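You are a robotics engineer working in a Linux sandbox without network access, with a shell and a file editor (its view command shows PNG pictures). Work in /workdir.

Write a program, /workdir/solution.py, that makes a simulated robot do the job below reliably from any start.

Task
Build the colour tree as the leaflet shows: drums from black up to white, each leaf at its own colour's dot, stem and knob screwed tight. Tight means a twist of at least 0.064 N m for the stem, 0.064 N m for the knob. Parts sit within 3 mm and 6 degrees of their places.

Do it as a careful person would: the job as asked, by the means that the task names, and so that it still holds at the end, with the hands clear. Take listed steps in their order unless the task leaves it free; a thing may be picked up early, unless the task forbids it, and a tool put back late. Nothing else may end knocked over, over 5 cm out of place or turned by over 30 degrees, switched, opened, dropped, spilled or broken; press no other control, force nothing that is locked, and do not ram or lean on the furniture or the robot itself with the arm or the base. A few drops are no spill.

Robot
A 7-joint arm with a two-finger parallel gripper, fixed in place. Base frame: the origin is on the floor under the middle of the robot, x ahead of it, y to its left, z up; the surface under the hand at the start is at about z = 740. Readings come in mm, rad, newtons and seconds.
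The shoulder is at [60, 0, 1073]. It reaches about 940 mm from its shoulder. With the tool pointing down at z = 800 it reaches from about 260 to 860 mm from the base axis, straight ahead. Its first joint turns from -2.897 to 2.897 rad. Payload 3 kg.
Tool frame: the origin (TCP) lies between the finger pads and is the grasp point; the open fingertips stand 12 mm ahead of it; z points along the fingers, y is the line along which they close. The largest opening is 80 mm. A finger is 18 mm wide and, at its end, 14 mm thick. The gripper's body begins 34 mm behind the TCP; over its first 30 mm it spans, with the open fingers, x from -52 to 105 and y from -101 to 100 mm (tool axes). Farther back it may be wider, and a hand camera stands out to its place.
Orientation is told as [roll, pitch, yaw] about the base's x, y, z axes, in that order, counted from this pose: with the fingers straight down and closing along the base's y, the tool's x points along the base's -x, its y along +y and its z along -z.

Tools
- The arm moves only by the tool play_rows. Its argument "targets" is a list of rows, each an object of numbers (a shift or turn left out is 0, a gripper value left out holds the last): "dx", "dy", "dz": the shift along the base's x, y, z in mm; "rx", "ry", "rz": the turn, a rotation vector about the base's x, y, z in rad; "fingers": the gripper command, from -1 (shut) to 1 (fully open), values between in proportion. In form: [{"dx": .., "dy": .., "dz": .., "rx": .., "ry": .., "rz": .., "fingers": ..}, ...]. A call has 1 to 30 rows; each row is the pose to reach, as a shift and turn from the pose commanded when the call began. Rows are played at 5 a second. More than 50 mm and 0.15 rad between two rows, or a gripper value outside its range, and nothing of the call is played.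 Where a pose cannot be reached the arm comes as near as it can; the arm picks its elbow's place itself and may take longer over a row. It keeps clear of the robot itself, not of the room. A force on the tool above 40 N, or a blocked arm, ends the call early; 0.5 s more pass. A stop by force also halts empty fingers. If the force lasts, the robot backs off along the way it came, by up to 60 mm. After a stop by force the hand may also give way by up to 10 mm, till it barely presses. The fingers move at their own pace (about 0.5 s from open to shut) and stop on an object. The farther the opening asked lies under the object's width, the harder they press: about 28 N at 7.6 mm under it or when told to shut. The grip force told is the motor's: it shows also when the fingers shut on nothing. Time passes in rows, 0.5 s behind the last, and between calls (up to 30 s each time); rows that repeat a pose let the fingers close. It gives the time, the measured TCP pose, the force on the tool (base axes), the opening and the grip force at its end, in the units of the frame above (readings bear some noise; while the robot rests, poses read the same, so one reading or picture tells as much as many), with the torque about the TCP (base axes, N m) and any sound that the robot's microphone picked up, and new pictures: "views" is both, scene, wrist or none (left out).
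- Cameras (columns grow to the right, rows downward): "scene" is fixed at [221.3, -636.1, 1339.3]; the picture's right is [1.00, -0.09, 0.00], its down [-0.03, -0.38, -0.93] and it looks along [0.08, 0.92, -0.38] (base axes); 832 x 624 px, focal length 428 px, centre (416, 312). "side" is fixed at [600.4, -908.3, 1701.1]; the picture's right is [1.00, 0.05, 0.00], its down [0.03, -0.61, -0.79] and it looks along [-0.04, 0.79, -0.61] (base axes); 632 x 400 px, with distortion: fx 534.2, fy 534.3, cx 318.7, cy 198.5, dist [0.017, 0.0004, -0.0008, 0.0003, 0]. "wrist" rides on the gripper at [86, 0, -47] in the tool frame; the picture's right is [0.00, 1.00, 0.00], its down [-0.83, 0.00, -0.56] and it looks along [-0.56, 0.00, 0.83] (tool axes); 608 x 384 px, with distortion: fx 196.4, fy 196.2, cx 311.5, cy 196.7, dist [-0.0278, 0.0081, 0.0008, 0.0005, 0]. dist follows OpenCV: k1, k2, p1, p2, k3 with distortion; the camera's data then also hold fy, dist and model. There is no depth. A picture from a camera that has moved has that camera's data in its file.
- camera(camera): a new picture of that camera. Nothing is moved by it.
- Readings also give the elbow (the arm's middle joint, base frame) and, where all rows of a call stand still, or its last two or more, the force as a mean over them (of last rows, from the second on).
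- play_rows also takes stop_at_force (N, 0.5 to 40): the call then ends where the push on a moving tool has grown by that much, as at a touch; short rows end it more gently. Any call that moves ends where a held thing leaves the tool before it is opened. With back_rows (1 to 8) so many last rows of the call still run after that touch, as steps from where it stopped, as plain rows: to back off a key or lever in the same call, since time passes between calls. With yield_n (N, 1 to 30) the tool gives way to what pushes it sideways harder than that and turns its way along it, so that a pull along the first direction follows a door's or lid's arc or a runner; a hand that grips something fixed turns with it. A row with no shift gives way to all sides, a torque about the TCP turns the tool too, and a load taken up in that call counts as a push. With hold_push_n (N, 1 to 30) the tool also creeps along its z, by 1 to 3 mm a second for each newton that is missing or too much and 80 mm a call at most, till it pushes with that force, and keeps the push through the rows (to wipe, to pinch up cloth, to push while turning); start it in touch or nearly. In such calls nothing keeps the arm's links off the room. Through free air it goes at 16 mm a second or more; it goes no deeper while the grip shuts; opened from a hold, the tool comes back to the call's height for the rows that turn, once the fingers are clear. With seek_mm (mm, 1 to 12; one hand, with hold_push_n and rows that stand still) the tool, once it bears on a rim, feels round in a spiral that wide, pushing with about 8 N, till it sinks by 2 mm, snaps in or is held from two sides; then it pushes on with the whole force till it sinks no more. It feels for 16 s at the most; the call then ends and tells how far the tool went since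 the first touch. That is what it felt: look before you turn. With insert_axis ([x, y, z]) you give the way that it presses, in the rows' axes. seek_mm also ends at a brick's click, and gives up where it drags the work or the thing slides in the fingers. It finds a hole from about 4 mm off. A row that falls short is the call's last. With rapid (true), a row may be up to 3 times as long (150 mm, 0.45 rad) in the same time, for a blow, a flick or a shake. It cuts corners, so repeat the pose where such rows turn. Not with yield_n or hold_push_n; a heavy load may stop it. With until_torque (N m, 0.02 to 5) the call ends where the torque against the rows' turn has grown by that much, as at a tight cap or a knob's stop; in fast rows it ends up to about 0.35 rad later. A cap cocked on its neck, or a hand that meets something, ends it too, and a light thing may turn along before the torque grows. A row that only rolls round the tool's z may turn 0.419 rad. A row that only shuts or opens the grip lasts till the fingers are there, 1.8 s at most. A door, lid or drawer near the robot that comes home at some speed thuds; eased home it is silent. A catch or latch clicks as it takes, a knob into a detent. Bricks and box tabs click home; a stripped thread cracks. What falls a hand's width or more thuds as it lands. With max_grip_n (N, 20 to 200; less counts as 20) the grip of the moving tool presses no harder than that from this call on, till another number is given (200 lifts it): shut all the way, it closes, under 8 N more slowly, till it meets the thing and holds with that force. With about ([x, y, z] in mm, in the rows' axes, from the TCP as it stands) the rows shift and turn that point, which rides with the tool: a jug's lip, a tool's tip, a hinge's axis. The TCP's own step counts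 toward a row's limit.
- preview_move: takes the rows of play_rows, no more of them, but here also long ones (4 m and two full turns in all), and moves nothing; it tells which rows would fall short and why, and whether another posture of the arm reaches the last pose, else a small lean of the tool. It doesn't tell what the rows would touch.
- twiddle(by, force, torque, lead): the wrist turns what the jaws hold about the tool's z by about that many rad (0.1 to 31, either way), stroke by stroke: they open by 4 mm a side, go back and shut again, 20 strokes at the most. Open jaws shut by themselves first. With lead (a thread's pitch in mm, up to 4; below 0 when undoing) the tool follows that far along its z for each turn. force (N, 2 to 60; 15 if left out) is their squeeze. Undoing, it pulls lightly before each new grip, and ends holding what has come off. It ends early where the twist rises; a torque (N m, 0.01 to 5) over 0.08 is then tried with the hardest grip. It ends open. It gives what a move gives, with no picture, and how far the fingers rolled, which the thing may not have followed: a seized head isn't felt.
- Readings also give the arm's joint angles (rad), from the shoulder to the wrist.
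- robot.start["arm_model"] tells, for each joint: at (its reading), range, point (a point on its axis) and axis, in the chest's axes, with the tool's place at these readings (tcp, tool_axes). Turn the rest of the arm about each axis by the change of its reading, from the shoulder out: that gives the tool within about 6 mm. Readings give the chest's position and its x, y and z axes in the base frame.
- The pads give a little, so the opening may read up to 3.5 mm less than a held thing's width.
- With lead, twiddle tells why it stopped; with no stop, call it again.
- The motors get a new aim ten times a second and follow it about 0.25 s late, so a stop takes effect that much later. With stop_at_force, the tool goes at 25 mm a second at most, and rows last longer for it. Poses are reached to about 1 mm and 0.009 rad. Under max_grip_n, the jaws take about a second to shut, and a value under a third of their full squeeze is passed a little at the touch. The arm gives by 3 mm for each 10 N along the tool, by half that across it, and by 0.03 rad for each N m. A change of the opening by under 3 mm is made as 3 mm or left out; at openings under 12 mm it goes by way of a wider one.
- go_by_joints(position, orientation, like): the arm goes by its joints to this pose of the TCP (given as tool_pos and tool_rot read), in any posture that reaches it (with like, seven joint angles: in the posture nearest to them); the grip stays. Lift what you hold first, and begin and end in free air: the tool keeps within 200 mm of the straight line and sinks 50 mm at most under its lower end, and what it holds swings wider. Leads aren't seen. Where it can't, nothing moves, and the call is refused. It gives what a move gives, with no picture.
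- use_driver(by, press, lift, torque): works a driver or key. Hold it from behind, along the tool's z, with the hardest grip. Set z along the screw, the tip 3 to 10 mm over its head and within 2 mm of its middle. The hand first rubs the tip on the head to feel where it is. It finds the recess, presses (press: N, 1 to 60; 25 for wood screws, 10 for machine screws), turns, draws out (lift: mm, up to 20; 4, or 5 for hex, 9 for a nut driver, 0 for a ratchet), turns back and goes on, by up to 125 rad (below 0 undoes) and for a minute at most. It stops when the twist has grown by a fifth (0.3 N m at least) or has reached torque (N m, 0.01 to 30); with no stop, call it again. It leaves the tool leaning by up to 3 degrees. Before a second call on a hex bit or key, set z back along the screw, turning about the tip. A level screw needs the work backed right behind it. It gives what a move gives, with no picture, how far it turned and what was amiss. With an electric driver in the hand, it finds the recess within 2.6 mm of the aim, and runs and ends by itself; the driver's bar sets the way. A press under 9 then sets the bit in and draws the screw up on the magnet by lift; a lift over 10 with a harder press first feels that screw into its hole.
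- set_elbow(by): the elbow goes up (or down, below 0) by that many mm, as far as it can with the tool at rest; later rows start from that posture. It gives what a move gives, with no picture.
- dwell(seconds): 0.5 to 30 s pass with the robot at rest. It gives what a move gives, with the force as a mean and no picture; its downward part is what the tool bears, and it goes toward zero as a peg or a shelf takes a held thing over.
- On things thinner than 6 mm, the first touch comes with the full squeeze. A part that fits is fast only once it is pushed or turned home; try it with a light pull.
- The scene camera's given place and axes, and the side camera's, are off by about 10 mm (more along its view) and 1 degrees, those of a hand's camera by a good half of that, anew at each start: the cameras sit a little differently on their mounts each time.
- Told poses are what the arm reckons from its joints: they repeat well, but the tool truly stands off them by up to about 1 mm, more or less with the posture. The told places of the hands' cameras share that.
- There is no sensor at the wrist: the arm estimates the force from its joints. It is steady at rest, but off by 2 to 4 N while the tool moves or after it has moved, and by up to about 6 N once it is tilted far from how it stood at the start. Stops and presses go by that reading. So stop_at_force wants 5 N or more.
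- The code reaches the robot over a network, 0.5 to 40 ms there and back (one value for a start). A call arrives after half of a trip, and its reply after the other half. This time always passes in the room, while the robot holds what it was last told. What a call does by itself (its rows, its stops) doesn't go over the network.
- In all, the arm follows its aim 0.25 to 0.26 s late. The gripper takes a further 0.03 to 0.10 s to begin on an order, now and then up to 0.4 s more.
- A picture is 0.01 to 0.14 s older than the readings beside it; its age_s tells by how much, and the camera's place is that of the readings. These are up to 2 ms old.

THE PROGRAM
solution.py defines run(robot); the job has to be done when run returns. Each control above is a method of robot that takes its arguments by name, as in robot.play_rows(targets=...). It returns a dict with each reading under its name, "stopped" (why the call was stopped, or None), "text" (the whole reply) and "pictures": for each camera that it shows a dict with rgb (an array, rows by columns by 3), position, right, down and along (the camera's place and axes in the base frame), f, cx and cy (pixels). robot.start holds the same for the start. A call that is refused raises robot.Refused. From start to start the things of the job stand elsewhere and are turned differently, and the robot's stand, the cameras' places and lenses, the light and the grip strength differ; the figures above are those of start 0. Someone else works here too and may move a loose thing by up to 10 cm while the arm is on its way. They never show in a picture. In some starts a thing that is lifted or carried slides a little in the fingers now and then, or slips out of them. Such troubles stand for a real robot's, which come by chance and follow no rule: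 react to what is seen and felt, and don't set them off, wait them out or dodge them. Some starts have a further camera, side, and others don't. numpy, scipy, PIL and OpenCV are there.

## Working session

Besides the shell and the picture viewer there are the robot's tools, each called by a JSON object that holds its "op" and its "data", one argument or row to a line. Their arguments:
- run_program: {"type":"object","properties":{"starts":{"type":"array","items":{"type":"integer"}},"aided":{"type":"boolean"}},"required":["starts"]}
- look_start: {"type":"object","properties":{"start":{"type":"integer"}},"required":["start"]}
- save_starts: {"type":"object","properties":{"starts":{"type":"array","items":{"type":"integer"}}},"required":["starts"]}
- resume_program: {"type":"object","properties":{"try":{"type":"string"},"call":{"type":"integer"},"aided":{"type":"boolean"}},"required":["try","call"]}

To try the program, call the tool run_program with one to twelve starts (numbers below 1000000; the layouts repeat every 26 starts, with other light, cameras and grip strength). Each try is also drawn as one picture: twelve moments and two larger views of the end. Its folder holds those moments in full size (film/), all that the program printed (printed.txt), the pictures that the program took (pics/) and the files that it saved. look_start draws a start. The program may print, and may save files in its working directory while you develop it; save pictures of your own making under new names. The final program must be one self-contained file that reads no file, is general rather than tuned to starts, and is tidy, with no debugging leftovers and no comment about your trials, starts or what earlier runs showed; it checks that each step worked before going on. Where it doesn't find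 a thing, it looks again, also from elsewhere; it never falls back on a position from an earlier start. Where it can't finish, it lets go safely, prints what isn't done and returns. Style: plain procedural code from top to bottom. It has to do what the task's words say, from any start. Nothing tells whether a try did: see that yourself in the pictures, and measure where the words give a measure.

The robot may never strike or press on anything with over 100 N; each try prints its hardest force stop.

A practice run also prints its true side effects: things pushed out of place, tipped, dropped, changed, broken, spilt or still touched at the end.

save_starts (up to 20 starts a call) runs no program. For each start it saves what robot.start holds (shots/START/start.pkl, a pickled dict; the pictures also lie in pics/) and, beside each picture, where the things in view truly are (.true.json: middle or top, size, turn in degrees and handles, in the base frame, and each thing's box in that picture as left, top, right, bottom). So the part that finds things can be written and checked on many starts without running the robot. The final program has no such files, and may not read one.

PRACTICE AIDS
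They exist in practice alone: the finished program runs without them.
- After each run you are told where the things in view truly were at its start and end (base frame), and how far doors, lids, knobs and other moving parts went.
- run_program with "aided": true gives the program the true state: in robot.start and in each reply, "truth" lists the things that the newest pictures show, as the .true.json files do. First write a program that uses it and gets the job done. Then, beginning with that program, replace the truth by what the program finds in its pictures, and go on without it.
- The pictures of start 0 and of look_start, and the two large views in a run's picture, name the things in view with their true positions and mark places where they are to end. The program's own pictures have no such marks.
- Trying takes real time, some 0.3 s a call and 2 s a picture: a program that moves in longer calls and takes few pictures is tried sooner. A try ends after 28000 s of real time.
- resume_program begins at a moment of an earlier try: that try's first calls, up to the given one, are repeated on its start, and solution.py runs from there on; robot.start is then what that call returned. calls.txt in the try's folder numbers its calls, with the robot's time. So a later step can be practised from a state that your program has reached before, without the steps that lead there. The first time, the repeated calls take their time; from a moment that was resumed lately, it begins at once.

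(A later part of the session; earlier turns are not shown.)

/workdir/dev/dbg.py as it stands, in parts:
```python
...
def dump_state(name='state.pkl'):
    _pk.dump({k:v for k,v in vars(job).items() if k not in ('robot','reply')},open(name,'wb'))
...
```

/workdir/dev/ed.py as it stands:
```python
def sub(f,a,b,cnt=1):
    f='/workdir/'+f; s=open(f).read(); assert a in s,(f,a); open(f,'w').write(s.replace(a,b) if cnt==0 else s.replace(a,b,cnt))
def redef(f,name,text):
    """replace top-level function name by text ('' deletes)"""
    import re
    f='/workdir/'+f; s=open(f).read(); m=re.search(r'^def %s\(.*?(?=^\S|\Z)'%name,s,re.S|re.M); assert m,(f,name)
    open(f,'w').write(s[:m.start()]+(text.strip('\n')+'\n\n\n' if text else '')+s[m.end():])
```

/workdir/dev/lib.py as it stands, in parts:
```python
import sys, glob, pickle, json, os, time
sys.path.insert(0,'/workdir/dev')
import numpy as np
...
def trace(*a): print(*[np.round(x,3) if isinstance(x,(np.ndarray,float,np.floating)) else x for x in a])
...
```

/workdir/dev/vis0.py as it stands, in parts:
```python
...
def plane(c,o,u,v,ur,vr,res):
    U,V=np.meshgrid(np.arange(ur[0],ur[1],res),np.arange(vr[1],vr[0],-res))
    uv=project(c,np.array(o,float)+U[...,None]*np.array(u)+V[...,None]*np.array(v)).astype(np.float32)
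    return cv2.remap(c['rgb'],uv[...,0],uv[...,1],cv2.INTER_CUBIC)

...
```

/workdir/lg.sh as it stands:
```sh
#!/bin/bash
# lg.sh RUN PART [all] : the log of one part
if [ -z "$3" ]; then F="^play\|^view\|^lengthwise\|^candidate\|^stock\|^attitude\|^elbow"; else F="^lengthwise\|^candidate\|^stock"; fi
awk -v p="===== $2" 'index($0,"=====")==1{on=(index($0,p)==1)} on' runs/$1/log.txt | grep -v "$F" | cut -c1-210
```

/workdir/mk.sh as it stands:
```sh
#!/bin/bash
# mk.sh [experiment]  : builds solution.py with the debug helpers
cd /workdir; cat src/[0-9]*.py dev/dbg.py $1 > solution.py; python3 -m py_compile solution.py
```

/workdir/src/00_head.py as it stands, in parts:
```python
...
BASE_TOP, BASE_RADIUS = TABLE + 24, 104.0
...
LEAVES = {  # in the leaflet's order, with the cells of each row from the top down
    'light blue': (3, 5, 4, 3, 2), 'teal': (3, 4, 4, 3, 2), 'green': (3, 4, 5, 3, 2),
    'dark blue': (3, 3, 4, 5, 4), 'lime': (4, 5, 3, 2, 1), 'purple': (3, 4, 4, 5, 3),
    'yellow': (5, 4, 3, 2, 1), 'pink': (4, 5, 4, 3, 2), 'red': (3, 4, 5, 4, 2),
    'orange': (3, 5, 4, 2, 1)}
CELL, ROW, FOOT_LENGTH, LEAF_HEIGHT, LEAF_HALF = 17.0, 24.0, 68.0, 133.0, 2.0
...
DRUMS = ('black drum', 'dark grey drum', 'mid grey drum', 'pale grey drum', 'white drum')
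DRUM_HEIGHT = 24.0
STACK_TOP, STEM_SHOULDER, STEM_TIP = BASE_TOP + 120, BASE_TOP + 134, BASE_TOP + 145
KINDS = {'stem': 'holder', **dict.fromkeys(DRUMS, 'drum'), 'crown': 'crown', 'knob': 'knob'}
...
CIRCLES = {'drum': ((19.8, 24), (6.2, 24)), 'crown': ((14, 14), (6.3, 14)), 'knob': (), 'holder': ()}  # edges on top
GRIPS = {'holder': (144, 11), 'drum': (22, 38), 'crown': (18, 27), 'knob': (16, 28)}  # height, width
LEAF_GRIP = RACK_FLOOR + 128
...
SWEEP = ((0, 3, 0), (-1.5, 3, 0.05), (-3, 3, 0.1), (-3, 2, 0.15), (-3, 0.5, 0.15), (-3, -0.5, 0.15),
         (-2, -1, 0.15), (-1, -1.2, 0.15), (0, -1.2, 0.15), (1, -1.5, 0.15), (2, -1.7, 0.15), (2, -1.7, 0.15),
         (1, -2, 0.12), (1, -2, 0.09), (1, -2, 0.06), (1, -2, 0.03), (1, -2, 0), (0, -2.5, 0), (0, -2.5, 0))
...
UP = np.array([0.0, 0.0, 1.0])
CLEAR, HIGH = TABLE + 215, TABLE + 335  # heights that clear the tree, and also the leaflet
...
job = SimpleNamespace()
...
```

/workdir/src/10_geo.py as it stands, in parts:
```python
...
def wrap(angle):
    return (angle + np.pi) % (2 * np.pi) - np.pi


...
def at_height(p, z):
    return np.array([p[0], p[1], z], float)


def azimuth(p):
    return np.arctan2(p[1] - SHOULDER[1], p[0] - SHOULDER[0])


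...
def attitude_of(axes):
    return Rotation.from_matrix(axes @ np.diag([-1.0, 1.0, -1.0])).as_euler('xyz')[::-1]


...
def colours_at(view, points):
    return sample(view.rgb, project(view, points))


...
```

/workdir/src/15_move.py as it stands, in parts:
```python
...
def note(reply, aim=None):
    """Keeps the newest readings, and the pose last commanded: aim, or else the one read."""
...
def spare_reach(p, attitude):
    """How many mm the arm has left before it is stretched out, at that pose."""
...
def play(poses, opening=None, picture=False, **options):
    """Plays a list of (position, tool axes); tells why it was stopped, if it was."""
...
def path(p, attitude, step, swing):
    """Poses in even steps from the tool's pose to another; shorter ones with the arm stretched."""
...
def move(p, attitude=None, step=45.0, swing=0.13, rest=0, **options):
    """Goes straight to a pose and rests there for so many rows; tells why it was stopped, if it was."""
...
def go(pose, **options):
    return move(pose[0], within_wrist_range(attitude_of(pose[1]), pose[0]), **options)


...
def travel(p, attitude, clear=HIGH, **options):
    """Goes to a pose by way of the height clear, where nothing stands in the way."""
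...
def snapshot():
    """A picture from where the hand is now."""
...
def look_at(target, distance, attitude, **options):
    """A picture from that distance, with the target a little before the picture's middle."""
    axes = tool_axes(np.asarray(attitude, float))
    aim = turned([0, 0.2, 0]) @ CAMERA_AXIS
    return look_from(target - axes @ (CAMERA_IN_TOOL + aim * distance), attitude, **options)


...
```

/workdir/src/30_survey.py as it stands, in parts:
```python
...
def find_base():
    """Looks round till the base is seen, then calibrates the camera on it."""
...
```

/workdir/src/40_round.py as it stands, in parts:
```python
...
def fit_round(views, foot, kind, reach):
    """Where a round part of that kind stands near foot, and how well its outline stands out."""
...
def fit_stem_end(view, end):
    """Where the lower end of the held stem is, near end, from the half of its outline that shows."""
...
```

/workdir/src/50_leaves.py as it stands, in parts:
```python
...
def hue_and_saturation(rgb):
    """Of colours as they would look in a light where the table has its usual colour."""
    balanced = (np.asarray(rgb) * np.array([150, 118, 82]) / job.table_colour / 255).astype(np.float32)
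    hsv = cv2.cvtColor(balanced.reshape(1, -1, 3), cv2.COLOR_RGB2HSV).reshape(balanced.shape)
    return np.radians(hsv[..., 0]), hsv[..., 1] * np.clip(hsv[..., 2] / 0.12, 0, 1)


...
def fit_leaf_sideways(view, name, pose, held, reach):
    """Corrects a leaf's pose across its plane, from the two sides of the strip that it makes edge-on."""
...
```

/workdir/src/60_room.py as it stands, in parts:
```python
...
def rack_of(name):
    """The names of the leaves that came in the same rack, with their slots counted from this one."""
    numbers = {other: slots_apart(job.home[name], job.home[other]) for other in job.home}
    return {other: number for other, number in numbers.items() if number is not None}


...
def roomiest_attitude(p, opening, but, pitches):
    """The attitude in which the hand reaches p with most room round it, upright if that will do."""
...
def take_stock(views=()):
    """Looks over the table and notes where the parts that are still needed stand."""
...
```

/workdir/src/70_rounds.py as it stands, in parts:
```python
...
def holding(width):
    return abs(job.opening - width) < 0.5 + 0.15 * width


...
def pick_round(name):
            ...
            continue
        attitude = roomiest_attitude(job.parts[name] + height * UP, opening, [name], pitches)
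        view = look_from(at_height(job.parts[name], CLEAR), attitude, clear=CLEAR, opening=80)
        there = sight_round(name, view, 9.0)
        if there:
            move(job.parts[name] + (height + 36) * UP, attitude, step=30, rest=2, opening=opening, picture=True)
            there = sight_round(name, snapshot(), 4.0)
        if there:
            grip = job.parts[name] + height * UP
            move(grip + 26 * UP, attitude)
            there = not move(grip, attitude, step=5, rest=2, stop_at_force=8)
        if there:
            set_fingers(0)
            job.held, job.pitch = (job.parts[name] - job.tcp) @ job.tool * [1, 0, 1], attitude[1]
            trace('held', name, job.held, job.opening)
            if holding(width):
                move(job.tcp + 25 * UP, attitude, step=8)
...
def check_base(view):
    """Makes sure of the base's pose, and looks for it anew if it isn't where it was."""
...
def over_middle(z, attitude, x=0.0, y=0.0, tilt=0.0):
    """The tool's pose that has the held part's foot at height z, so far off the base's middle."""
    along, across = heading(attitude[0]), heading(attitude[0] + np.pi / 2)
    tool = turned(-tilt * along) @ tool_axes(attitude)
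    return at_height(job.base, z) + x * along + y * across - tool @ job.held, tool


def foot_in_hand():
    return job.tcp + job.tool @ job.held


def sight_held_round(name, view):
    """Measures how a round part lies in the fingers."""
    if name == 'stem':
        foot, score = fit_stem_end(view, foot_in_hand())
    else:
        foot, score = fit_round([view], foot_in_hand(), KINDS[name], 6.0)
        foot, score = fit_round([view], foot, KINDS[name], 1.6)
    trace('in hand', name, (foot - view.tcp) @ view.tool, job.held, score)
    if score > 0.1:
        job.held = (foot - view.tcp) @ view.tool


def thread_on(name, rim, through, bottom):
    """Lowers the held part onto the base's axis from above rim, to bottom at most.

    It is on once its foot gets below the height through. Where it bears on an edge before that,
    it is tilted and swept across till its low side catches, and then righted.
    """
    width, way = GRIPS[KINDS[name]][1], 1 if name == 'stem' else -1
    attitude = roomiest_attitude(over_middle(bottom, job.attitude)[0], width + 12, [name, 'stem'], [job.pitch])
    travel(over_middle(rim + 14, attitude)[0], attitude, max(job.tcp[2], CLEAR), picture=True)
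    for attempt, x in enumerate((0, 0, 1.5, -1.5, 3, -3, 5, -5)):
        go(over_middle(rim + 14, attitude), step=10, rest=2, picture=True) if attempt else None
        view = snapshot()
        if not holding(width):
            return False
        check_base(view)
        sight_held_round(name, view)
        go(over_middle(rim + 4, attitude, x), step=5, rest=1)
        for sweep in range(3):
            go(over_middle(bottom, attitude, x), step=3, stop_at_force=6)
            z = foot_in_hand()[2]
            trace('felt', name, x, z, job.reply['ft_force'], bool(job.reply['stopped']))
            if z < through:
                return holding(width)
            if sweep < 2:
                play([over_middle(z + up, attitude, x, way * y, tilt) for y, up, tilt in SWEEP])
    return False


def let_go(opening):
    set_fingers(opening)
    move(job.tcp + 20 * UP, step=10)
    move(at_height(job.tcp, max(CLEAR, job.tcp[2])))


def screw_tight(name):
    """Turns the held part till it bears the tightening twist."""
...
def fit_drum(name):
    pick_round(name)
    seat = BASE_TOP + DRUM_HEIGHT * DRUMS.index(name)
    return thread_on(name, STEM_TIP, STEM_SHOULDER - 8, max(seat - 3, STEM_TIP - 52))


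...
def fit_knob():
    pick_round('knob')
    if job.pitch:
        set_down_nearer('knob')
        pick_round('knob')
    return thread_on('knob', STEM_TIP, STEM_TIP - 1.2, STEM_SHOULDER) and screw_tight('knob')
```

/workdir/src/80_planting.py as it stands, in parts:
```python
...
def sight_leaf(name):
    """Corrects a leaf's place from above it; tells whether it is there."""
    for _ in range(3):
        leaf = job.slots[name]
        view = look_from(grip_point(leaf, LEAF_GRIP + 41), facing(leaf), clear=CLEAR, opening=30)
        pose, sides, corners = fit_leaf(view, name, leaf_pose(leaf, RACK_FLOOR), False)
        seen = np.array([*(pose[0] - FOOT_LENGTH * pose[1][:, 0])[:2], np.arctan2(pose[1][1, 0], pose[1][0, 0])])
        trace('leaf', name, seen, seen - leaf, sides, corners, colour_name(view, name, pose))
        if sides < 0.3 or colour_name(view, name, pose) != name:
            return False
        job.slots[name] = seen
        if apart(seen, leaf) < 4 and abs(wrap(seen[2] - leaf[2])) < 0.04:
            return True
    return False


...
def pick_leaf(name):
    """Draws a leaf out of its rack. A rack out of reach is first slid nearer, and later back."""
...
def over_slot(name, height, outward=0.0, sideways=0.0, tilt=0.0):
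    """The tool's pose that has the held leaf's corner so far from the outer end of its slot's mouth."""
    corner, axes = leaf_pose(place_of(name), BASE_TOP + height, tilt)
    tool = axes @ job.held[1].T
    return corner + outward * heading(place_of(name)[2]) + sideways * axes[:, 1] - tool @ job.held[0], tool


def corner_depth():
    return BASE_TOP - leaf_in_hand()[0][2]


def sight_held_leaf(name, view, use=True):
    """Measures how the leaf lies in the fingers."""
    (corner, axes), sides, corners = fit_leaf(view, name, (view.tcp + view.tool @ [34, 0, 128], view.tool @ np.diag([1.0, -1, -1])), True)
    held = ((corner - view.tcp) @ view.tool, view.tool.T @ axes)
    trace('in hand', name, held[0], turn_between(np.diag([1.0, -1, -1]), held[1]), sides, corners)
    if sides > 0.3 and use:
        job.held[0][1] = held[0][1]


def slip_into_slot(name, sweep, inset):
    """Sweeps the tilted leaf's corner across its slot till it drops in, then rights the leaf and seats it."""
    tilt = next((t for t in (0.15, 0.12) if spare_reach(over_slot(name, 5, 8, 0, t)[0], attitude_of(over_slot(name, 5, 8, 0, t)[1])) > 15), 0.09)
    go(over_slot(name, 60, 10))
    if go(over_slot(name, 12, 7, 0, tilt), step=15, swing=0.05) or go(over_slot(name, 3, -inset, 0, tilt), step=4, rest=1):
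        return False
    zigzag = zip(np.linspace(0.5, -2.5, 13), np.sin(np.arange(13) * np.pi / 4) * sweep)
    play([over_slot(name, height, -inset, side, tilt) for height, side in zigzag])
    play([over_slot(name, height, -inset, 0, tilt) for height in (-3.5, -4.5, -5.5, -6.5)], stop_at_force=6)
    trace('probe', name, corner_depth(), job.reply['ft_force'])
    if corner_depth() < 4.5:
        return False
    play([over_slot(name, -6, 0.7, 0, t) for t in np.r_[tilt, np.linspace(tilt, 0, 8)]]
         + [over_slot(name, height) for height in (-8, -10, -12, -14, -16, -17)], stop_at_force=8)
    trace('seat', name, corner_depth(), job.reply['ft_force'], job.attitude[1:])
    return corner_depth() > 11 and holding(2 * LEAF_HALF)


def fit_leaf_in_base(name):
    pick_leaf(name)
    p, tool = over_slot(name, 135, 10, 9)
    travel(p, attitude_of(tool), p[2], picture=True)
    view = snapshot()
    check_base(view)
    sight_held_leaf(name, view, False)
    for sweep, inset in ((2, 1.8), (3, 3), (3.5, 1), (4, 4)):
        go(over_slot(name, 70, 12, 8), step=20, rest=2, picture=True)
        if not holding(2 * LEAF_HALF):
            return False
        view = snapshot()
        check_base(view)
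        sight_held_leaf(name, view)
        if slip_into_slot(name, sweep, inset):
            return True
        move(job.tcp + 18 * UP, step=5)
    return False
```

{"op": "run_program", "data": {
  "starts": [1,7,9,11,12],
  "aided": true
}}

```text
start 1: the program ran to its end; ended at 243 s after 109 calls; force stops 0; side effects: tree stem is still touched; picture: runs/021_start1/film.png
truly, at the start (base frame, mm): red colour leaf middle [751.0, 128.0, 813.0], turned -120.0 degrees; orange colour leaf middle [463.0, 595.0, 813.0], turned -137.0 degrees; yellow colour leaf middle [816.0, 90.0, 813.0], turned -120.0 degrees; lime colour leaf middle [541.0, 512.0, 813.0], turned -137.0 degrees; green colour leaf middle [437.0, 623.0, 813.0], turned -137.0 degrees; teal colour leaf middle [788.0, 116.0, 813.0], turned -120.0 degrees; light blue colour leaf middle [515.0, 539.0, 813.0], turned -137.0 degrees; dark blue colour leaf middle [849.0, 70.0, 813.0], turned -120.0 degrees; purple colour leaf middle [718.0, 147.0, 813.0], turned -120.0 degrees; pink colour leaf middle [489.0, 567.0, 813.0], turned -137.0 degrees; black drum middle [670.0, 61.0, 752.0], turned -51.0 degrees; dark grey drum middle [416.0, 413.0, 752.0], turned -11.0 degrees; mid grey drum middle [295.0, 448.0, 752.0], turned 116.0 degrees; pale grey drum middle [589.0, 16.0, 752.0], turned 132.0 degrees; white drum middle [308.0, 307.0, 752.0], turned -84.0 degrees; crown disc middle [500.0, 154.0, 747.0], turned 136.0 degrees
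truly, at the end (base frame, mm): red colour leaf middle [751.0, 128.0, 813.0], turned -120.0 degrees; orange colour leaf middle [463.0, 595.0, 813.0], turned -137.0 degrees; yellow colour leaf middle [816.0, 90.0, 813.0], turned -120.0 degrees; lime colour leaf middle [541.0, 512.0, 813.0], turned -137.0 degrees; green colour leaf middle [437.0, 623.0, 813.0], turned -137.0 degrees; teal colour leaf middle [788.0, 116.0, 813.0], turned -120.0 degrees; light blue colour leaf middle [515.0, 539.0, 813.0], turned -137.0 degrees; dark blue colour leaf middle [849.0, 70.0, 813.0], turned -120.0 degrees; purple colour leaf middle [718.0, 147.0, 813.0], turned -120.0 degrees; pink colour leaf middle [489.0, 567.0, 813.0], turned -137.0 degrees; black drum middle [670.0, 61.0, 752.0], turned -51.0 degrees; dark grey drum middle [416.0, 413.0, 752.0], turned -11.0 degrees; mid grey drum middle [295.0, 448.0, 752.0], turned 116.0 degrees; pale grey drum middle [589.0, 16.0, 752.0], turned 132.0 degrees; white drum middle [308.0, 307.0, 752.0], turned -84.0 degrees; crown disc middle [500.0, 154.0, 747.0], turned 136.0 degrees
FAILED stem 242.6

start 7: the program ran to its end; ended at 939 s after 459 calls; force stops 0; side effects: none; picture: runs/021_start7/film.png
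truly, at the start (base frame, mm): red colour leaf middle [786.0, 225.0, 813.0], turned -138.0 degrees; orange colour leaf middle [438.0, 682.0, 813.0], turned -148.0 degrees; yellow colour leaf middle [836.0, 168.0, 813.0], turned -138.0 degrees; lime colour leaf middle [498.0, 585.0, 813.0], turned -148.0 degrees; green colour leaf middle [418.0, 714.0, 813.0], turned -148.0 degrees; teal colour leaf middle [817.0, 202.0, 813.0], turned -138.0 degrees; light blue colour leaf middle [478.0, 618.0, 813.0], turned -148.0 degrees; dark blue colour leaf middle [862.0, 140.0, 813.0], turned -138.0 degrees; purple colour leaf middle [761.0, 254.0, 813.0], turned -138.0 degrees; pink colour leaf middle [458.0, 650.0, 813.0], turned -148.0 degrees; black drum middle [644.0, 101.0, 752.0], turned 104.0 degrees; dark grey drum middle [407.0, 312.0, 752.0], turned -163.0 degrees; mid grey drum middle [214.0, 617.0, 752.0], turned -115.0 degrees; pale grey drum middle [689.0, 195.0, 752.0], turned 3.0 degrees; white drum middle [388.0, 515.0, 752.0], turned -13.0 degrees; crown disc middle [760.0, 70.0, 747.0], turned -162.0 degrees
truly, at the end (base frame, mm): red colour leaf middle [771.0, 228.0, 813.0], turned -154.0 degrees; orange colour leaf middle [427.0, 665.0, 813.0], turned -138.0 degrees; yellow colour leaf middle [805.0, 161.0, 813.0], turned -154.0 degrees; lime colour leaf middle [653.0, 354.0, 817.0], turned -27.0 degrees; green colour leaf middle [658.0, 389.0, 817.0], turned 9.0 degrees; teal colour leaf middle [632.0, 423.0, 817.0], turned 45.0 degrees; light blue colour leaf middle [604.0, 446.0, 817.0], turned 81.0 degrees; dark blue colour leaf middle [565.0, 438.0, 817.0], turned 117.0 degrees; purple colour leaf middle [770.0, 248.0, 829.0], turned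 -154.0 degrees; pink colour leaf middle [453.0, 637.0, 813.0], turned -137.0 degrees; black drum middle [594.0, 381.0, 776.0], turned 133.0 degrees; dark grey drum middle [594.0, 381.0, 800.0], turned -169.0 degrees; mid grey drum middle [594.0, 381.0, 824.0], turned -154.0 degrees; pale grey drum middle [594.0, 382.0, 848.0], turned 68.0 degrees; white drum middle [594.0, 382.0, 872.0], turned -33.0 degrees; crown disc middle [760.0, 70.0, 747.0], turned -162.0 degrees
the purple leaf could not be picked up
FAILED purple 938.8

start 9: the program ran to its end; ended at 1111 s after 552 calls; force stops 0; side effects: none; picture: runs/021_start9/film.png
truly, at the start (base frame, mm): red colour leaf middle [796.0, 224.0, 813.0], turned -114.0 degrees; orange colour leaf middle [474.0, 605.0, 813.0], turned -106.0 degrees; yellow colour leaf middle [866.0, 193.0, 813.0], turned -114.0 degrees; lime colour leaf middle [583.0, 573.0, 813.0], turned -106.0 degrees; green colour leaf middle [437.0, 616.0, 813.0], turned -106.0 degrees; teal colour leaf middle [834.0, 216.0, 813.0], turned -114.0 degrees; light blue colour leaf middle [547.0, 584.0, 813.0], turned -106.0 degrees; dark blue colour leaf middle [900.0, 177.0, 813.0], turned -114.0 degrees; purple colour leaf middle [762.0, 240.0, 813.0], turned -114.0 degrees; pink colour leaf middle [510.0, 594.0, 813.0], turned -106.0 degrees; black drum middle [638.0, 112.0, 752.0], turned -136.0 degrees; dark grey drum middle [463.0, 455.0, 752.0], turned -98.0 degrees; mid grey drum middle [349.0, 442.0, 752.0], turned -98.0 degrees; pale grey drum middle [535.0, 141.0, 752.0], turned -173.0 degrees; white drum middle [426.0, 331.0, 752.0], turned -80.0 degrees; crown disc middle [726.0, 13.0, 747.0], turned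 -20.0 degrees
truly, at the end (base frame, mm): red colour leaf middle [583.0, 301.0, 817.0], turned -135.0 degrees; orange colour leaf middle [474.0, 605.0, 813.0], turned -106.0 degrees; yellow colour leaf middle [656.0, 287.0, 817.0], turned -63.0 degrees; lime colour leaf middle [689.0, 319.0, 817.0], turned -27.0 degrees; green colour leaf middle [693.0, 356.0, 817.0], turned 9.0 degrees; teal colour leaf middle [669.0, 386.0, 817.0], turned 45.0 degrees; light blue colour leaf middle [641.0, 411.0, 817.0], turned 81.0 degrees; dark blue colour leaf middle [602.0, 404.0, 817.0], turned 117.0 degrees; purple colour leaf middle [572.0, 376.0, 817.0], turned 153.0 degrees; pink colour leaf middle [566.0, 336.0, 817.0], turned -171.0 degrees; black drum middle [629.0, 346.0, 776.0], turned -117.0 degrees; dark grey drum middle [629.0, 346.0, 800.0], turned -117.0 degrees; mid grey drum middle [629.0, 346.0, 824.0], turned -123.0 degrees; pale grey drum middle [629.0, 346.0, 848.0], turned -159.0 degrees; white drum middle [629.0, 346.0, 872.0], turned -90.0 degrees; crown disc middle [726.0, 13.0, 747.0], turned -20.0 degrees
the orange leaf could not be picked up
FAILED orange 1111.0

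start 11: the program ran to its end; ended at 686 s after 316 calls; force stops 0; side effects: tree leaf2 is still touched; picture: runs/021_start11/film.png
truly, at the start (base frame, mm): red colour leaf middle [749.0, 168.0, 813.0], turned -147.0 degrees; orange colour leaf middle [382.0, 585.0, 813.0], turned -140.0 degrees; yellow colour leaf middle [790.0, 104.0, 813.0], turned -147.0 degrees; lime colour leaf middle [456.0, 498.0, 813.0], turned -140.0 degrees; green colour leaf middle [358.0, 613.0, 813.0], turned -140.0 degrees; teal colour leaf middle [777.0, 141.0, 813.0], turned -147.0 degrees; light blue colour leaf middle [432.0, 527.0, 813.0], turned -140.0 degrees; dark blue colour leaf middle [811.0, 72.0, 813.0], turned -147.0 degrees; purple colour leaf middle [728.0, 200.0, 813.0], turned -147.0 degrees; pink colour leaf middle [407.0, 556.0, 813.0], turned -140.0 degrees; black drum middle [588.0, -44.0, 752.0], turned 8.0 degrees; dark grey drum middle [364.0, 201.0, 752.0], turned -2.0 degrees; mid grey drum middle [143.0, 477.0, 752.0], turned -32.0 degrees; pale grey drum middle [483.0, 148.0, 752.0], turned 129.0 degrees; white drum middle [273.0, 419.0, 752.0], turned 86.0 degrees; crown disc middle [569.0, 88.0, 747.0], turned 37.0 degrees
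truly, at the end (base frame, mm): red colour leaf middle [749.0, 168.0, 813.0], turned -147.0 degrees; orange colour leaf middle [382.0, 584.0, 813.0], turned -140.0 degrees; yellow colour leaf middle [564.0, 245.0, 888.0], turned -64.0 degrees; lime colour leaf middle [579.0, 279.0, 817.0], turned -27.0 degrees; green colour leaf middle [586.0, 323.0, 817.0], turned 9.0 degrees; teal colour leaf middle [560.0, 353.0, 817.0], turned 45.0 degrees; light blue colour leaf middle [533.0, 375.0, 817.0], turned 81.0 degrees; dark blue colour leaf middle [493.0, 369.0, 817.0], turned 117.0 degrees; purple colour leaf middle [464.0, 340.0, 817.0], turned 153.0 degrees; pink colour leaf middle [407.0, 556.0, 813.0], turned -140.0 degrees; black drum middle [522.0, 311.0, 776.0], turned 47.0 degrees; dark grey drum middle [523.0, 311.0, 800.0], turned -1.0 degrees; mid grey drum middle [522.0, 311.0, 824.0], turned -80.0 degrees; pale grey drum middle [522.0, 311.0, 848.0], turned 144.0 degrees; white drum middle [522.0, 311.0, 872.0], turned 57.0 degrees; crown disc middle [569.0, 88.0, 747.0], turned 37.0 degrees
FAILED yellow 685.7

start 12: the program ran to its end; ended at 538 s after 244 calls; force stops 0; side effects: tree leaf4 is still touched; picture: runs/021_start12/film.png
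truly, at the start (base frame, mm): red colour leaf middle [658.0, 238.0, 813.0], turned -106.0 degrees; orange colour leaf middle [314.0, 546.0, 813.0], turned -126.0 degrees; yellow colour leaf middle [731.0, 217.0, 813.0], turned -106.0 degrees; lime colour leaf middle [406.0, 480.0, 813.0], turned -126.0 degrees; green colour leaf middle [283.0, 568.0, 813.0], turned -126.0 degrees; teal colour leaf middle [697.0, 236.0, 813.0], turned -106.0 degrees; light blue colour leaf middle [376.0, 502.0, 813.0], turned -126.0 degrees; dark blue colour leaf middle [768.0, 207.0, 813.0], turned -106.0 degrees; purple colour leaf middle [622.0, 248.0, 813.0], turned -106.0 degrees; pink colour leaf middle [345.0, 524.0, 813.0], turned -126.0 degrees; black drum middle [443.0, 123.0, 752.0], turned 119.0 degrees; dark grey drum middle [303.0, 273.0, 752.0], turned -58.0 degrees; mid grey drum middle [123.0, 542.0, 752.0], turned 126.0 degrees; pale grey drum middle [546.0, 144.0, 752.0], turned -149.0 degrees; white drum middle [215.0, 407.0, 752.0], turned 39.0 degrees; crown disc middle [660.0, 48.0, 747.0], turned -8.0 degrees
truly, at the end (base frame, mm): red colour leaf middle [658.0, 238.0, 813.0], turned -106.0 degrees; orange colour leaf middle [314.0, 546.0, 813.0], turned -126.0 degrees; yellow colour leaf middle [731.0, 217.0, 813.0], turned -106.0 degrees; lime colour leaf middle [406.0, 480.0, 813.0], turned -126.0 degrees; green colour leaf middle [556.0, 356.0, 842.0], turned 9.0 degrees; teal colour leaf middle [526.0, 385.0, 817.0], turned 45.0 degrees; light blue colour leaf middle [494.0, 411.0, 817.0], turned 81.0 degrees; dark blue colour leaf middle [768.0, 207.0, 813.0], turned -106.0 degrees; purple colour leaf middle [622.0, 248.0, 813.0], turned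 -106.0 degrees; pink colour leaf middle [345.0, 524.0, 813.0], turned -126.0 degrees; black drum middle [486.0, 346.0, 776.0], turned 136.0 degrees; dark grey drum middle [486.0, 346.0, 800.0], turned -70.0 degrees; mid grey drum middle [486.0, 346.0, 824.0], turned 74.0 degrees; pale grey drum middle [486.0, 345.0, 848.0], turned -125.0 degrees; white drum middle [486.0, 345.0, 872.0], turned 8.0 degrees; crown disc middle [660.0, 48.0, 747.0], turned -8.0 degrees
FAILED green 537.0
```

```bash
cd /workdir && ./lg.sh 021_start1 stem | head -14; echo; ./lg.sh 021_start11 yellow | head -24; echo; ./lg.sh 021_start12 green | head -24
```

```text
===== stem 64.8
sight stem [302.423 642.174 740.   ] [ 1.  -0.6  0. ] 0.382
sight stem [302.523 642.374 740.   ] [0.1 0.2 0. ] 0.379
held stem [ -0.16   -0.    144.099] 11.5
base [593.311 311.458   0.159] [0.088 0.184 0.   ] 10 10 0.089
in hand stem [  5.79    0.77  136.097] [ -0.16   -0.    136.099] 0.315
felt stem 0 770.721 [-4.6, -3.4, 1.1] True
felt stem 0 769.49 [-2.3, 0.9, -1.4] True
felt stem 0 763.688 [-0.5, 0.9, -7.9] True
in hand stem [  8.803   1.019 136.103] [  5.79    0.77  136.097] 0.271
felt stem 0 763.732 [-0.4, -1.0, -8.3] True
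felt stem 0 765.284 [-0.1, -0.7, -10.3] True
felt stem 0 764.695 [-0.8, 0.9, -8.5] True
in hand stem [  9.4     1.252 136.101] [  8.803   1.019 136.103] 0.245

===== yellow 640.5
true yellow [790.0, 104.0, 813.0] [ 30.8   1.8 168.4] tilt 0 yaw -147.0 [746.0, 879.0]
leaf yellow [826.914 125.849  -2.573] [ 3.106  1.455 -6.301] 0.419 1.085 yellow
true yellow [563.0, 247.0, 959.0] [ 34.    0.1 134.4] tilt 0 yaw -63.0 [892.0, 1026.0]
base [522.429 309.741   0.151] [0.272 0.604 0.002] 7 7 0.09
in hand yellow [ 36.648   0.423 132.654] [ 0.    0.01 -0.  ] 0.486 1.637
true yellow [563.0, 245.0, 893.0] [ 33.7  -0.1 134.9] tilt 0 yaw -63.0 [826.0, 960.0]
base [522.268 309.986   0.15 ] [-0.16   0.244 -0.001] 6 6 0.112
in hand yellow [ 36.648   0.603 132.154] [ 0.    0.01 -0.  ] 0.503 3.187
probe yellow 6.493 [1.2, -1.2, 0.9]
seat yellow 6.901 [0.6, 0.2, 2.5] [-0.002 -0.003]
true yellow [563.0, 245.0, 894.0] [ 34.   -0.1 134. ] tilt 0 yaw -63.0 [827.0, 960.0]
base [522.613 310.156   0.15 ] [ 0.345  0.17  -0.   ] 7 7 0.124
in hand yellow [ 36.225   0.388 132.329] [-0.001  0.005  0.   ] 0.483 3.244
probe yellow 2.725 [2.3, -1.3, 0.6]
true yellow [565.0, 245.0, 888.0] [ 34.5  -0.5 140.3] tilt 1 yaw -64.0 [821.0, 956.0]

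===== green 455.4
true green [283.0, 568.0, 813.0] [ 32.8  -1.3 168.6] tilt 0 yaw -126.0 [746.0, 879.0]
leaf green [307.054 603.21   -2.195] [ 0.584  0.808 -6.274] 0.672 1.968 green
true green [283.0, 568.0, 813.0] [ 33.8  -1.1 168.5] tilt 0 yaw -126.0 [746.0, 879.0]
leaf green [306.857 603.105  -2.192] [-0.197 -0.105  0.003] 0.665 2.077 green
true green [559.0, 366.0, 960.0] [ 35.7   0.1 134.1] tilt 0 yaw 9.0 [893.0, 1027.0]
base [484.884 345.068   0.156] [-0.434  0.122 -0.003] 7 6 0.223
in hand green [ 21.835  -0.563 137.964] [ 0.006 -0.03   0.   ] 0.484 1.667
true green [560.0, 366.0, 894.0] [ 35.5  -0.6 133.9] tilt 0 yaw 9.0 [827.0, 961.0]
base [485.057 345.314   0.159] [0.173 0.247 0.002] 7 7 0.088
in hand green [ 21.174  -0.262 138.26 ] [ 0.003 -0.04   0.   ] 0.387 1.944
probe green 6.377 [-2.4, 1.2, 1.5]
seat green 7.292 [-0.6, 2.7, 1.2] [0.002 0.   ]
true green [561.0, 365.0, 894.0] [ 35.5   0.3 134. ] tilt 0 yaw 9.0 [827.0, 961.0]
base [485.045 345.12    0.159] [-0.012 -0.194  0.   ] 7 7 0.07
in hand green [ 16.151  -0.185 140.27 ] [ 0.005 -0.1    0.   ] 0.388 1.99
probe green 3.812 [0.4, 3.8, 4.8]
true green [560.0, 365.0, 894.0] [ 35.1  -0.3 134.2] tilt 0 yaw 9.0 [827.0, 961.0]
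base [485.316 345.038   0.158] [ 0.271 -0.082 -0.001] 7 7 0.056
in hand green [ 16.351  -0.185 140.77 ] [ 0.005 -0.1    0.   ] 0.386 1.94
probe green 7.268 [0.3, 2.2, 1.4]
seat green 7.699 [-1.2, 3.0, 4.5] [-0.004  0.002]
true green [561.0, 365.0, 895.0] [ 35.2  -0.1 133.6] tilt 1 yaw 9.0 [827.0, 962.0]
base [485.346 345.298   0.159] [0.031 0.261 0.   ] 7 7 0.048
```

```bash
cd /workdir && grep -h "^plan\|^=====" runs/021_start7/log.txt | tail -12|cut -c1-200; ./lg.sh 021_start7 purple | head -12; echo; grep -h "^plan\|^=====" runs/021_start9/log.txt | tail -14|cut -c1-200; ./lg.sh 021_start9 orange | head -8
```

```text
===== dark grey drum 238.8
===== mid grey drum 261.7
===== pale grey drum 289.7
===== white drum 322.6
===== light blue 347.6
===== teal 385.2
===== green 436.8
plan lime [ 0.003  0.946  5.276  0.2   -0.875  2.103 -0.     1.403  0.008] [8.313]
===== dark blue 512.9
plan purple [ 0.002  1.726 -3.76   0.002  0.942 -6.603 -0.292 -0.294 -0.247] [11.867]
===== lime 599.0
===== purple 636.5
===== purple 636.5
true purple [753.0, 262.0, 813.0] [ 35.4  -0.9 168.3] tilt 0 yaw -154.0 [746.0, 879.0]
leaf purple [793.318 281.583  -2.69 ] [ 0.5   -0.591 -6.274] 0.513 2.737 purple
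true purple [770.0, 248.0, 829.0] [ 27.1 -19.7 152.2] tilt 18 yaw -154.0 [765.0, 893.0]
leaf purple [791.533 280.678  -2.696] [-1.785 -0.905 -0.006] 0.235 0.875 orange
true purple [770.0, 248.0, 829.0] [-284.  -210.4  276.9] tilt 18 yaw -154.0 [765.0, 893.0]
true purple [770.0, 248.0, 829.0] [ -96.  -529.4  302.3] tilt 18 yaw -154.0 [765.0, 893.0]
true purple [770.0, 248.0, 829.0] [ 266.8 -709.   343.4] tilt 18 yaw -154.0 [765.0, 893.0]
true purple [770.0, 248.0, 829.0] [ 219.8 -590.4  340. ] tilt 18 yaw -154.0 [765.0, 893.0]
true purple [770.0, 248.0, 829.0] [  59.8 -414.8  317.5] tilt 18 yaw -154.0 [765.0, 893.0]
true purple [770.0, 248.0, 829.0] [-64.4  12.2 304. ] tilt 18 yaw -154.0 [765.0, 893.0]
true purple [770.0, 248.0, 829.0] [-22.8 247.6 309.3] tilt 18 yaw -154.0 [765.0, 893.0]

===== pale grey drum 306.5
===== white drum 336.8
===== light blue 365.9
===== teal 440.9
plan purple [  0.556   1.026   2.889   0.08    0.897 -70.132  -0.507   0.114 -21.201] [37.542]
===== green 521.2
===== dark blue 558.2
===== lime 603.9
===== purple 645.3
===== yellow 680.8
===== pink 719.5
===== red 753.2
plan red [ 0.533 -0.342 83.671 -0.665  1.031 -0.572  0.002  0.711 -0.   ] [18.457]
===== orange 822.5
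===== orange 822.5
true orange [474.0, 605.0, 813.0] [ 31.1   0.9 168.9] tilt 0 yaw -106.0 [746.0, 879.0]
leaf orange [487.16  645.946  -1.855] [ 1.406  2.714 -6.283] 0.425 1.135 red
true orange [474.0, 605.0, 813.0] [-231.4  302.   300. ] tilt 0 yaw -106.0 [746.0, 879.0]
true orange [474.0, 605.0, 813.0] [-295.   -53.6  290.9] tilt 0 yaw -106.0 [746.0, 879.0]
true orange [474.0, 605.0, 813.0] [-120.5 -365.9  315.4] tilt 0 yaw -106.0 [746.0, 879.0]
true orange [474.0, 605.0, 813.0] [ -34.9 -141.5  324.2] tilt 0 yaw -106.0 [746.0, 879.0]
true orange [474.0, 605.0, 813.0] [-43.7  89.6 322.2] tilt 0 yaw -106.0 [746.0, 879.0]
```

```bash
cd /workdir && ./lg.sh 021_start7 purple all | sed -n '2,16p' | cut -c1-230; ./lg.sh 021_start1 stem all | sed -n '8,24p' | cut -c1-200; python3 - <<'E'
import re,numpy as np,glob
for f in sorted(glob.glob('/workdir/runs/021*/log.txt')):
    last=None; out=[]; seen=set()
    for l in open(f):
        if l.startswith('true'): last=l
        if l.startswith('in hand') and last:
            n=l[8:l.index('[')].strip()
            if n in last:
                t=np.array(re.findall(r'\[([^\]]*)\]',last)[1].split(),float); dz=t[2]-(10 if 'drum' in n else 128)
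                out.append('%s:%.0f'%(n[:3],dz))
    print(f[18:30],' '.join(out))
E
```

```text
play [762.3 268.  954.5] [0.447 0.002 0.   ] err [ 0.2  0.4 -0.5] F [-0.9, -1.4, -2.2] 13.4  t 640.8 q3 -0.312
play [762.3 268.4 967.1] [0.447 0.    0.   ] err [0.    0.4   0.182] F [-1.6, -0.6, -2.7] 13.4  t 641.8 q3 -0.312
elbow [ 0.571  0.796 -0.312  1.211  0.241  1.171 -0.194] [ 0.377  0.761 -0.019  1.201  0.014  1.18  -0.089] [762.7 268.6 967.5] [0.447 0.    0.   ] 643.0
play [761.5 267.1 914.8] [0.447 0.    0.   ] err [-0.6 -0.5 -0.2] F [-0.1, 0.2, -0.3] 30.4  t 644.5 q3 -0.017
view 55
true purple [753.0, 262.0, 813.0] [ 35.4  -0.9 168.3] tilt 0 yaw -154.0 [746.0, 879.0]
leaf purple [793.318 281.583  -2.69 ] [ 0.5   -0.591 -6.274] 0.513 2.737 purple
play [763.2 266.7 895.3] [0.447 0.    0.   ] err [ 0.47  -0.038 -0.7  ] F [1.1, 0.7, -2.2] 20.4  t 645.6 q3 -0.016
play [762.2 266.2 874.2] [0.447 0.    0.   ] err [-0.53  -0.538  0.2  ] F [0.5, 0.2, -0.2] 20.4  t 647.5 q3 -0.014
play [762.3 267.1 902.2] [0.454 0.    0.   ] err [-0.43   0.362  0.2  ] F [-0.9, -1.5, -4.1] 3.4  t 649.9 q3 -0.012
play [762.2 266.9 960.7] [ 0.454 -0.002  0.   ] err [ -0.1  -0.2 -56.5] F [1.2, 1.3, -2.7] 0.0 stopped in row 4: the held thing left the tool; the commande t 651.0 q3 -0.01
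play [762.3 267.  955.2] [0.454 0.    0.   ] err [-0.43   0.262  0.2  ] F [1.6, 0.5, 0.4] 0.0  t 651.9 q3 -0.01
play [762.8 266.4 914.7] [0.454 0.    0.   ] err [ 0.07  -0.338 -0.3  ] F [0.1, 0.4, -1.1] 30.0  t 653.3 q3 -0.009
view 56
true purple [770.0, 248.0, 829.0] [ 27.1 -19.7 152.2] tilt 18 yaw -154.0 [765.0, 893.0]
sight stem [302.423 642.174 740.   ] [ 1.  -0.6  0. ] 0.382
play [302.5 641.9 919.5] [ 1.735 -0.002 -0.007] err [ 0.077 -0.274 -0.5  ] F [0.1, 0.1, 0.6] 32.8  t 103.2 q3 -0.038
view 17
sight stem [302.523 642.374 740.   ] [0.1 0.2 0. ] 0.379
play [302.6 642.2 910.3] [1.735 0.002 0.004] err [ 0.077 -0.174  0.3  ] F [0.7, -0.6, -0.8] 32.8  t 104.0 q3 -0.031
play [302.5 642.5 884.1] [1.735 0.002 0.004] err [-0.023  0.126  0.1  ] F [0.3, -1.4, 0.7] 32.8  t 106.1 q3 -0.026
held stem [ -0.16   -0.    144.099] 11.5
play [302.2 642.3 908.7] [1.735 0.002 0.004] err [-0.3 -0.2 -0.4] F [0.8, -0.6, -2.3] 11.1  t 108.6 q3 -0.024
play [ 302.6  641.7 1034.4] [ 1.733  0.002 -0.005] err [ 0.4 -0.6 -0.6] F [-0.8, 0.2, -1.2] 11.1  t 109.7 q3 -0.005
attitude [1.053 0.    0.   ] 109.882 187.705
play [ 592.7  311.9 1034.8] [ 1.056  0.    -0.002] err [-0.444  0.765  0.4  ] F [-0.4, 0.7, -1.7] 11.1  t 113.0 q3 -0.363
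elbow [ 0.864  0.253 -0.363  1.85   0.101  1.054 -0.593] [ 0.511  0.237  0.021  1.854 -0.007  1.049 -0.522] [ 592.2  312.1 1034.4] [ 1.056  0.    -0.002] 115.1
play [593.  311.3 913.9] [ 1.056  0.    -0.002] err [-0.144  0.165 -0.199] F [0.1, -0.5, -1.0] 11.1  t 116.6 q3 0.028
view 18
base [593.311 311.458   0.159] [0.088 0.184 0.   ] 10 10 0.089
in hand stem [  5.79    0.77  136.097] [ -0.16   -0.    136.099] 0.315
play [597.3 314.5 907.3] [ 1.056  0.002 -0.002] err [ 0.452 -1.606  3.203] F [-4.6, -5.8, 4.8] 11.1  t 118.0 q3 0.028
start1/log.t 
start11/log. bla:0 dar:0 mid:-0 pal:-0 pal:-0 pal:0 whi:0 lig:2 lig:3 tea:-0 tea:-0 gre:-0 gre:0 dar:-0 dar:-1 lim:-0 lim:-0 pur:-0 pur:-0 yel:6 yel:7 yel:6
start12/log. bla:0 dar:-0 mid:-1 pal:-1 whi:-0 lig:-0 lig:1 tea:-0 tea:0 gre:6 gre:6 gre:6 gre:6 gre:6
start7/log.t bla:0 dar:-1 mid:-0 pal:0 whi:-0 lig:-0 lig:0 tea:-1 tea:-0 gre:1 gre:1 dar:1 dar:0 dar:0 lim:-0 lim:-0
start9/log.t bla:0 dar:0 mid:-0 pal:0 whi:-0 lig:-0 lig:-0 tea:1 tea:0 gre:-1 gre:-1 dar:0 dar:-0 lim:-0 lim:-0 pur:-1 pur:-0 yel:-0 yel:0 pin:-0 pin:-0 red:-0 red:-1
```

```bash
cd /workdir && python3 - <<'E'
import sys; sys.path.insert(0,'/workdir/dev')
from ed import *
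sub('src/00_head.py',"BASE_TOP + 134, BASE_TOP + 145","BASE_TOP + 134, BASE_TOP + 145.8")
sub('src/00_head.py',"'drum': (22, 38), 'crown': (18, 27)","'drum': (18, 38), 'crown': (17, 27)")
sub('src/70_rounds.py',"grip = job.parts[name] + height * UP","grip = job.parts[name] + (height + 4 * abs(attitude[1])) * UP")
redef('src/70_rounds.py','sight_held_round','''
def sight_held_round(name, view):
    """Measures how a round part lies in the fingers."""
    foot = view.tcp + view.tool @ job.held
    if name == 'stem':
        foot, score = fit_stem_end(view, foot)
    else:
        foot, score = fit_round([view], fit_round([view], foot, KINDS[name], 6.0)[0], KINDS[name], 1.6)
    trace('in hand', name, (foot - view.tcp) @ view.tool, job.held, score)
    if score > 0.1:
        job.held = (foot - view.tcp) @ view.tool
''')
redef('src/70_rounds.py','thread_on','''
def thread_on(name, rim, through, bottom):
    """Lowers the held part onto the base's axis from above rim, to bottom at most.

    The part first touches rim off its middle, which tells whether it has slid in the fingers.
    It is on once its foot gets below the height through. Where it bears on an edge before that,
    it is tilted and swept across till its low side catches, and then righted.
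    """
    width, way = GRIPS[KINDS[name]][1], 1 if name == 'stem' else -1
    attitude = roomiest_attitude(over_middle(bottom, job.attitude)[0], width + 12, [name, 'stem'], [job.pitch])
    if travel(over_middle(rim + 22, attitude)[0], attitude, max(job.tcp[2], CLEAR + 10)):
        return False
    for x in (0, 0, 1.5, -1.5, 3, -3):
        go(over_middle(rim + 20, attitude), step=10, rest=2, picture=True)
        if not holding(width):
            return False
        view = snapshot()
        check_base(view)
        go(over_middle(rim + 16, attitude, 0, 10), step=10)
        if go(over_middle(rim - 6, attitude, 0, 10), step=4, stop_at_force=6) and holding(width):
            trace('slid', name, foot_in_hand()[2] - rim)
            job.held = job.held + (rim - foot_in_hand()[2]) * UP @ job.tool
        go(over_middle(rim + 4, attitude, 0, 10), step=5)
        sight_held_round(name, view)
        go(over_middle(rim + 4, attitude, x), step=5, rest=1)
        for sweep in range(3):
            go(over_middle(bottom, attitude, x), step=3, stop_at_force=6)
            z = foot_in_hand()[2]
            trace('felt', name, x, z, job.reply['ft_force'], bool(job.reply['stopped']))
            if z < through or not holding(width):
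                return holding(width)
            if sweep < 2:
                play([over_middle(z + up, attitude, x, way * y, tilt) for y, up, tilt in SWEEP])
    return False
''')
sub('src/70_rounds.py',"""    seat = BASE_TOP + DRUM_HEIGHT * DRUMS.index(name)
    return thread_on(name, STEM_TIP, STEM_SHOULDER - 8, max(seat - 3, STEM_TIP - 52))""","""    return thread_on(name, STEM_TIP, STEM_SHOULDER - 8, STEM_TIP - 48)""")
sub('src/70_rounds.py',"STEM_TIP - 1.2, STEM_SHOULDER)","STEM_TIP - 2, STEM_SHOULDER)")
redef('src/50_leaves.py','colour_name','''
def colour_name(view, name, pose, names):
    """Which of the named leaves the top edge of a leaf at that pose looks most like."""
    spots = [(x - FOOT_LENGTH, 0, LEAF_HEIGHT) for x in np.arange(6, LEAVES[name][0] * CELL - 4, 2.0)]
    hue, saturation = hue_and_saturation(np.median(colours_at(view, pose[0] + spots @ pose[1].T), 0))
    return min(names, key=lambda key: abs(wrap(job.hues[key] - hue))) if saturation > 0.2 else None
''')
sub('src/80_planting.py',"sides, corners, colour_name(view, name, pose))","sides, corners, colour_name(view, name, pose, LEAVES))")
sub('src/80_planting.py',"colour_name(view, name, pose) != name","colour_name(view, name, pose, rack_of(name)) != name")
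redef('src/80_planting.py','sight_held_leaf','''
def sight_held_leaf(name, view):
    """Measures where the foot of the held leaf is, across its plane."""
    pose = view.tcp + view.tool @ job.held[0], view.tool @ job.held[1]
    (corner, _), sides = fit_leaf_sideways(view, name, pose, True, 4.0)
    trace('in hand', name, (corner - view.tcp) @ view.tool, sides)
    if sides > 0.3:
        job.held = ((corner - view.tcp) @ view.tool, job.held[1])
''')
redef('src/80_planting.py','slip_into_slot','''
def slip_into_slot(name, sweep, inset):
    """Sweeps the tilted leaf's corner across its slot till it drops in, then rights the leaf and seats it.

    The corner first touches the dot, which tells whether the leaf has slid in the fingers.
    """
    def spare(tilt):
        p, tool = over_slot(name, 5, 7, 0, tilt)
        return spare_reach(p, attitude_of(tool))

    tilt = next((tilt for tilt in (0.15, 0.12) if spare(tilt) > 15), 0.09)
    if go(over_slot(name, 18, 7, 0, tilt), step=15, swing=0.05):
        return False
    if not go(over_slot(name, -8, 7, 0, tilt), step=4, stop_at_force=6) or not holding(2 * LEAF_HALF):
        return False
    trace('slid', name, -corner_depth() - 0.4)
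    job.held = (job.held[0] - (corner_depth() + 0.4) * UP @ job.tool * -1 * -1 * -1 * -1 * -1, job.held[1])
    go(over_slot(name, 4, 7, 0, tilt), step=4)
    go(over_slot(name, 3, -inset, 0, tilt), step=4, rest=1)
    zigzag = zip(np.linspace(0.5, -2.5, 13), np.sin(np.arange(13) * np.pi / 4) * sweep)
    play([over_slot(name, height, -inset, side, tilt) for height, side in zigzag])
    play([over_slot(name, height, -inset, 0, tilt) for height in (-3.5, -4.5, -5.5, -6.5)], stop_at_force=6)
    trace('probe', name, corner_depth(), job.reply['ft_force'])
    if corner_depth() < 4.5:
        return False
    play([over_slot(name, -6, 1.2, 0, t) for t in np.r_[tilt, np.linspace(tilt, 0, 8)]]
         + [over_slot(name, height, 0.5) for height in (-8, -10, -12, -14, -16, -17)], stop_at_force=8)
    trace('seat', name, corner_depth(), job.reply['ft_force'], job.attitude[1:])
    return corner_depth() > 12 and holding(2 * LEAF_HALF)
''')
sub('src/80_planting.py',"job.held[0] - (corner_depth() + 0.4) * UP @ job.tool * -1 * -1 * -1 * -1 * -1","job.held[0] + (corner_depth() + 0.4) * UP @ job.tool")
redef('src/80_planting.py','fit_leaf_in_base','''
def fit_leaf_in_base(name):
    pick_leaf(name)
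    p, tool = over_slot(name, 145, 10, 8)
    if travel(p, attitude_of(tool), p[2], picture=True):
        return False
    check_base(snapshot())
    for sweep, inset in ((2, 1.8), (2.5, 1.8), (3, 3), (3.5, 0.5), (4, 4)):
        go(over_slot(name, 65, 12, 7), step=20, rest=2, picture=True)
        if not holding(2 * LEAF_HALF):
            return False
        view = snapshot()
        check_base(view)
        sight_held_leaf(name, view)
        if slip_into_slot(name, sweep, inset):
            return True
        move(job.tcp + 18 * UP, step=5)
    return False
''')
E
cat > dev/x6.py <<'E'
def run(robot):
    job.robot, job.mount = robot, np.zeros(7)
    job.parts, job.slots, job.home, job.done = {}, {}, {}, []
    note(robot.start)
    take_stock(find_base())
    steps = [('stem', fit_stem)] + [(n, lambda n=n: fit_drum(n)) for n in DRUMS] + [(n, lambda n=n: fit_leaf_in_base(n)) for n in LEAVES] + [('crown', fit_crown), ('knob', fit_knob)]
    for name, step in steps:
        trace('=====', name, job.reply['time_s']); job.now = name; dump_state('state_%s.pkl' % name)
        for k in range(2):
            try: ok = step()
            except Stuck as e: print(e); ok = False; break
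            if ok or job.opening > 2: break
            print('lost', name, job.reply['time_s']); take_stock()
        if not ok:
            print('FAILED', name, job.reply['time_s']); snapshot(); return
        let_go(job.opening + 10)
        job.done.append(name)
    look_at(at_height(job.base, 820), 300, (azimuth(job.base), 0.1, 0))
    print('done')
E
cat > sm.sh <<'E'
#!/bin/bash
# sm.sh NNN : short summary of a batch
for r in runs/$1_*; do echo "$r: $(tail -n 3 $r/printed.txt | tr '\n' ' ' | cut -c1-200)"; python3 - $r <<'P'
import sys,re,numpy as np
L=open(sys.argv[1]+'/log.txt').read().split('\n'); out=[]; now=''; c={}
for l in L:
    if l.startswith('====='): now=l[6:].rsplit(' ',1)[0]; c={}
    for k,lim in (('felt',1),('probe',1),('stock',0),('plan',0),('short',0),('twiddle',3)):
        if l.startswith(k) and now:
            c[k]=c.get(k,0)+1
            if c[k]>lim: out.append(f'{now}:{k}')
    if l.startswith('slid') and abs(float(l.split()[-1]))>1.6: out.append(f'{now}:slid{float(l.split()[-1]):.1f}')
    if 'left the tool' in l: out.append(f'{now}:LOST@'+re.findall(r'\[([^\]]*)\]',l)[0])
from itertools import groupby
print('   ',', '.join(k+(f'x{n}' if (n:=len(list(g)))>1 else '') for k,g in groupby(out)))
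P
done
E
chmod +x sm.sh; ./mk.sh dev/x6.py
```

```text
(no output)
```

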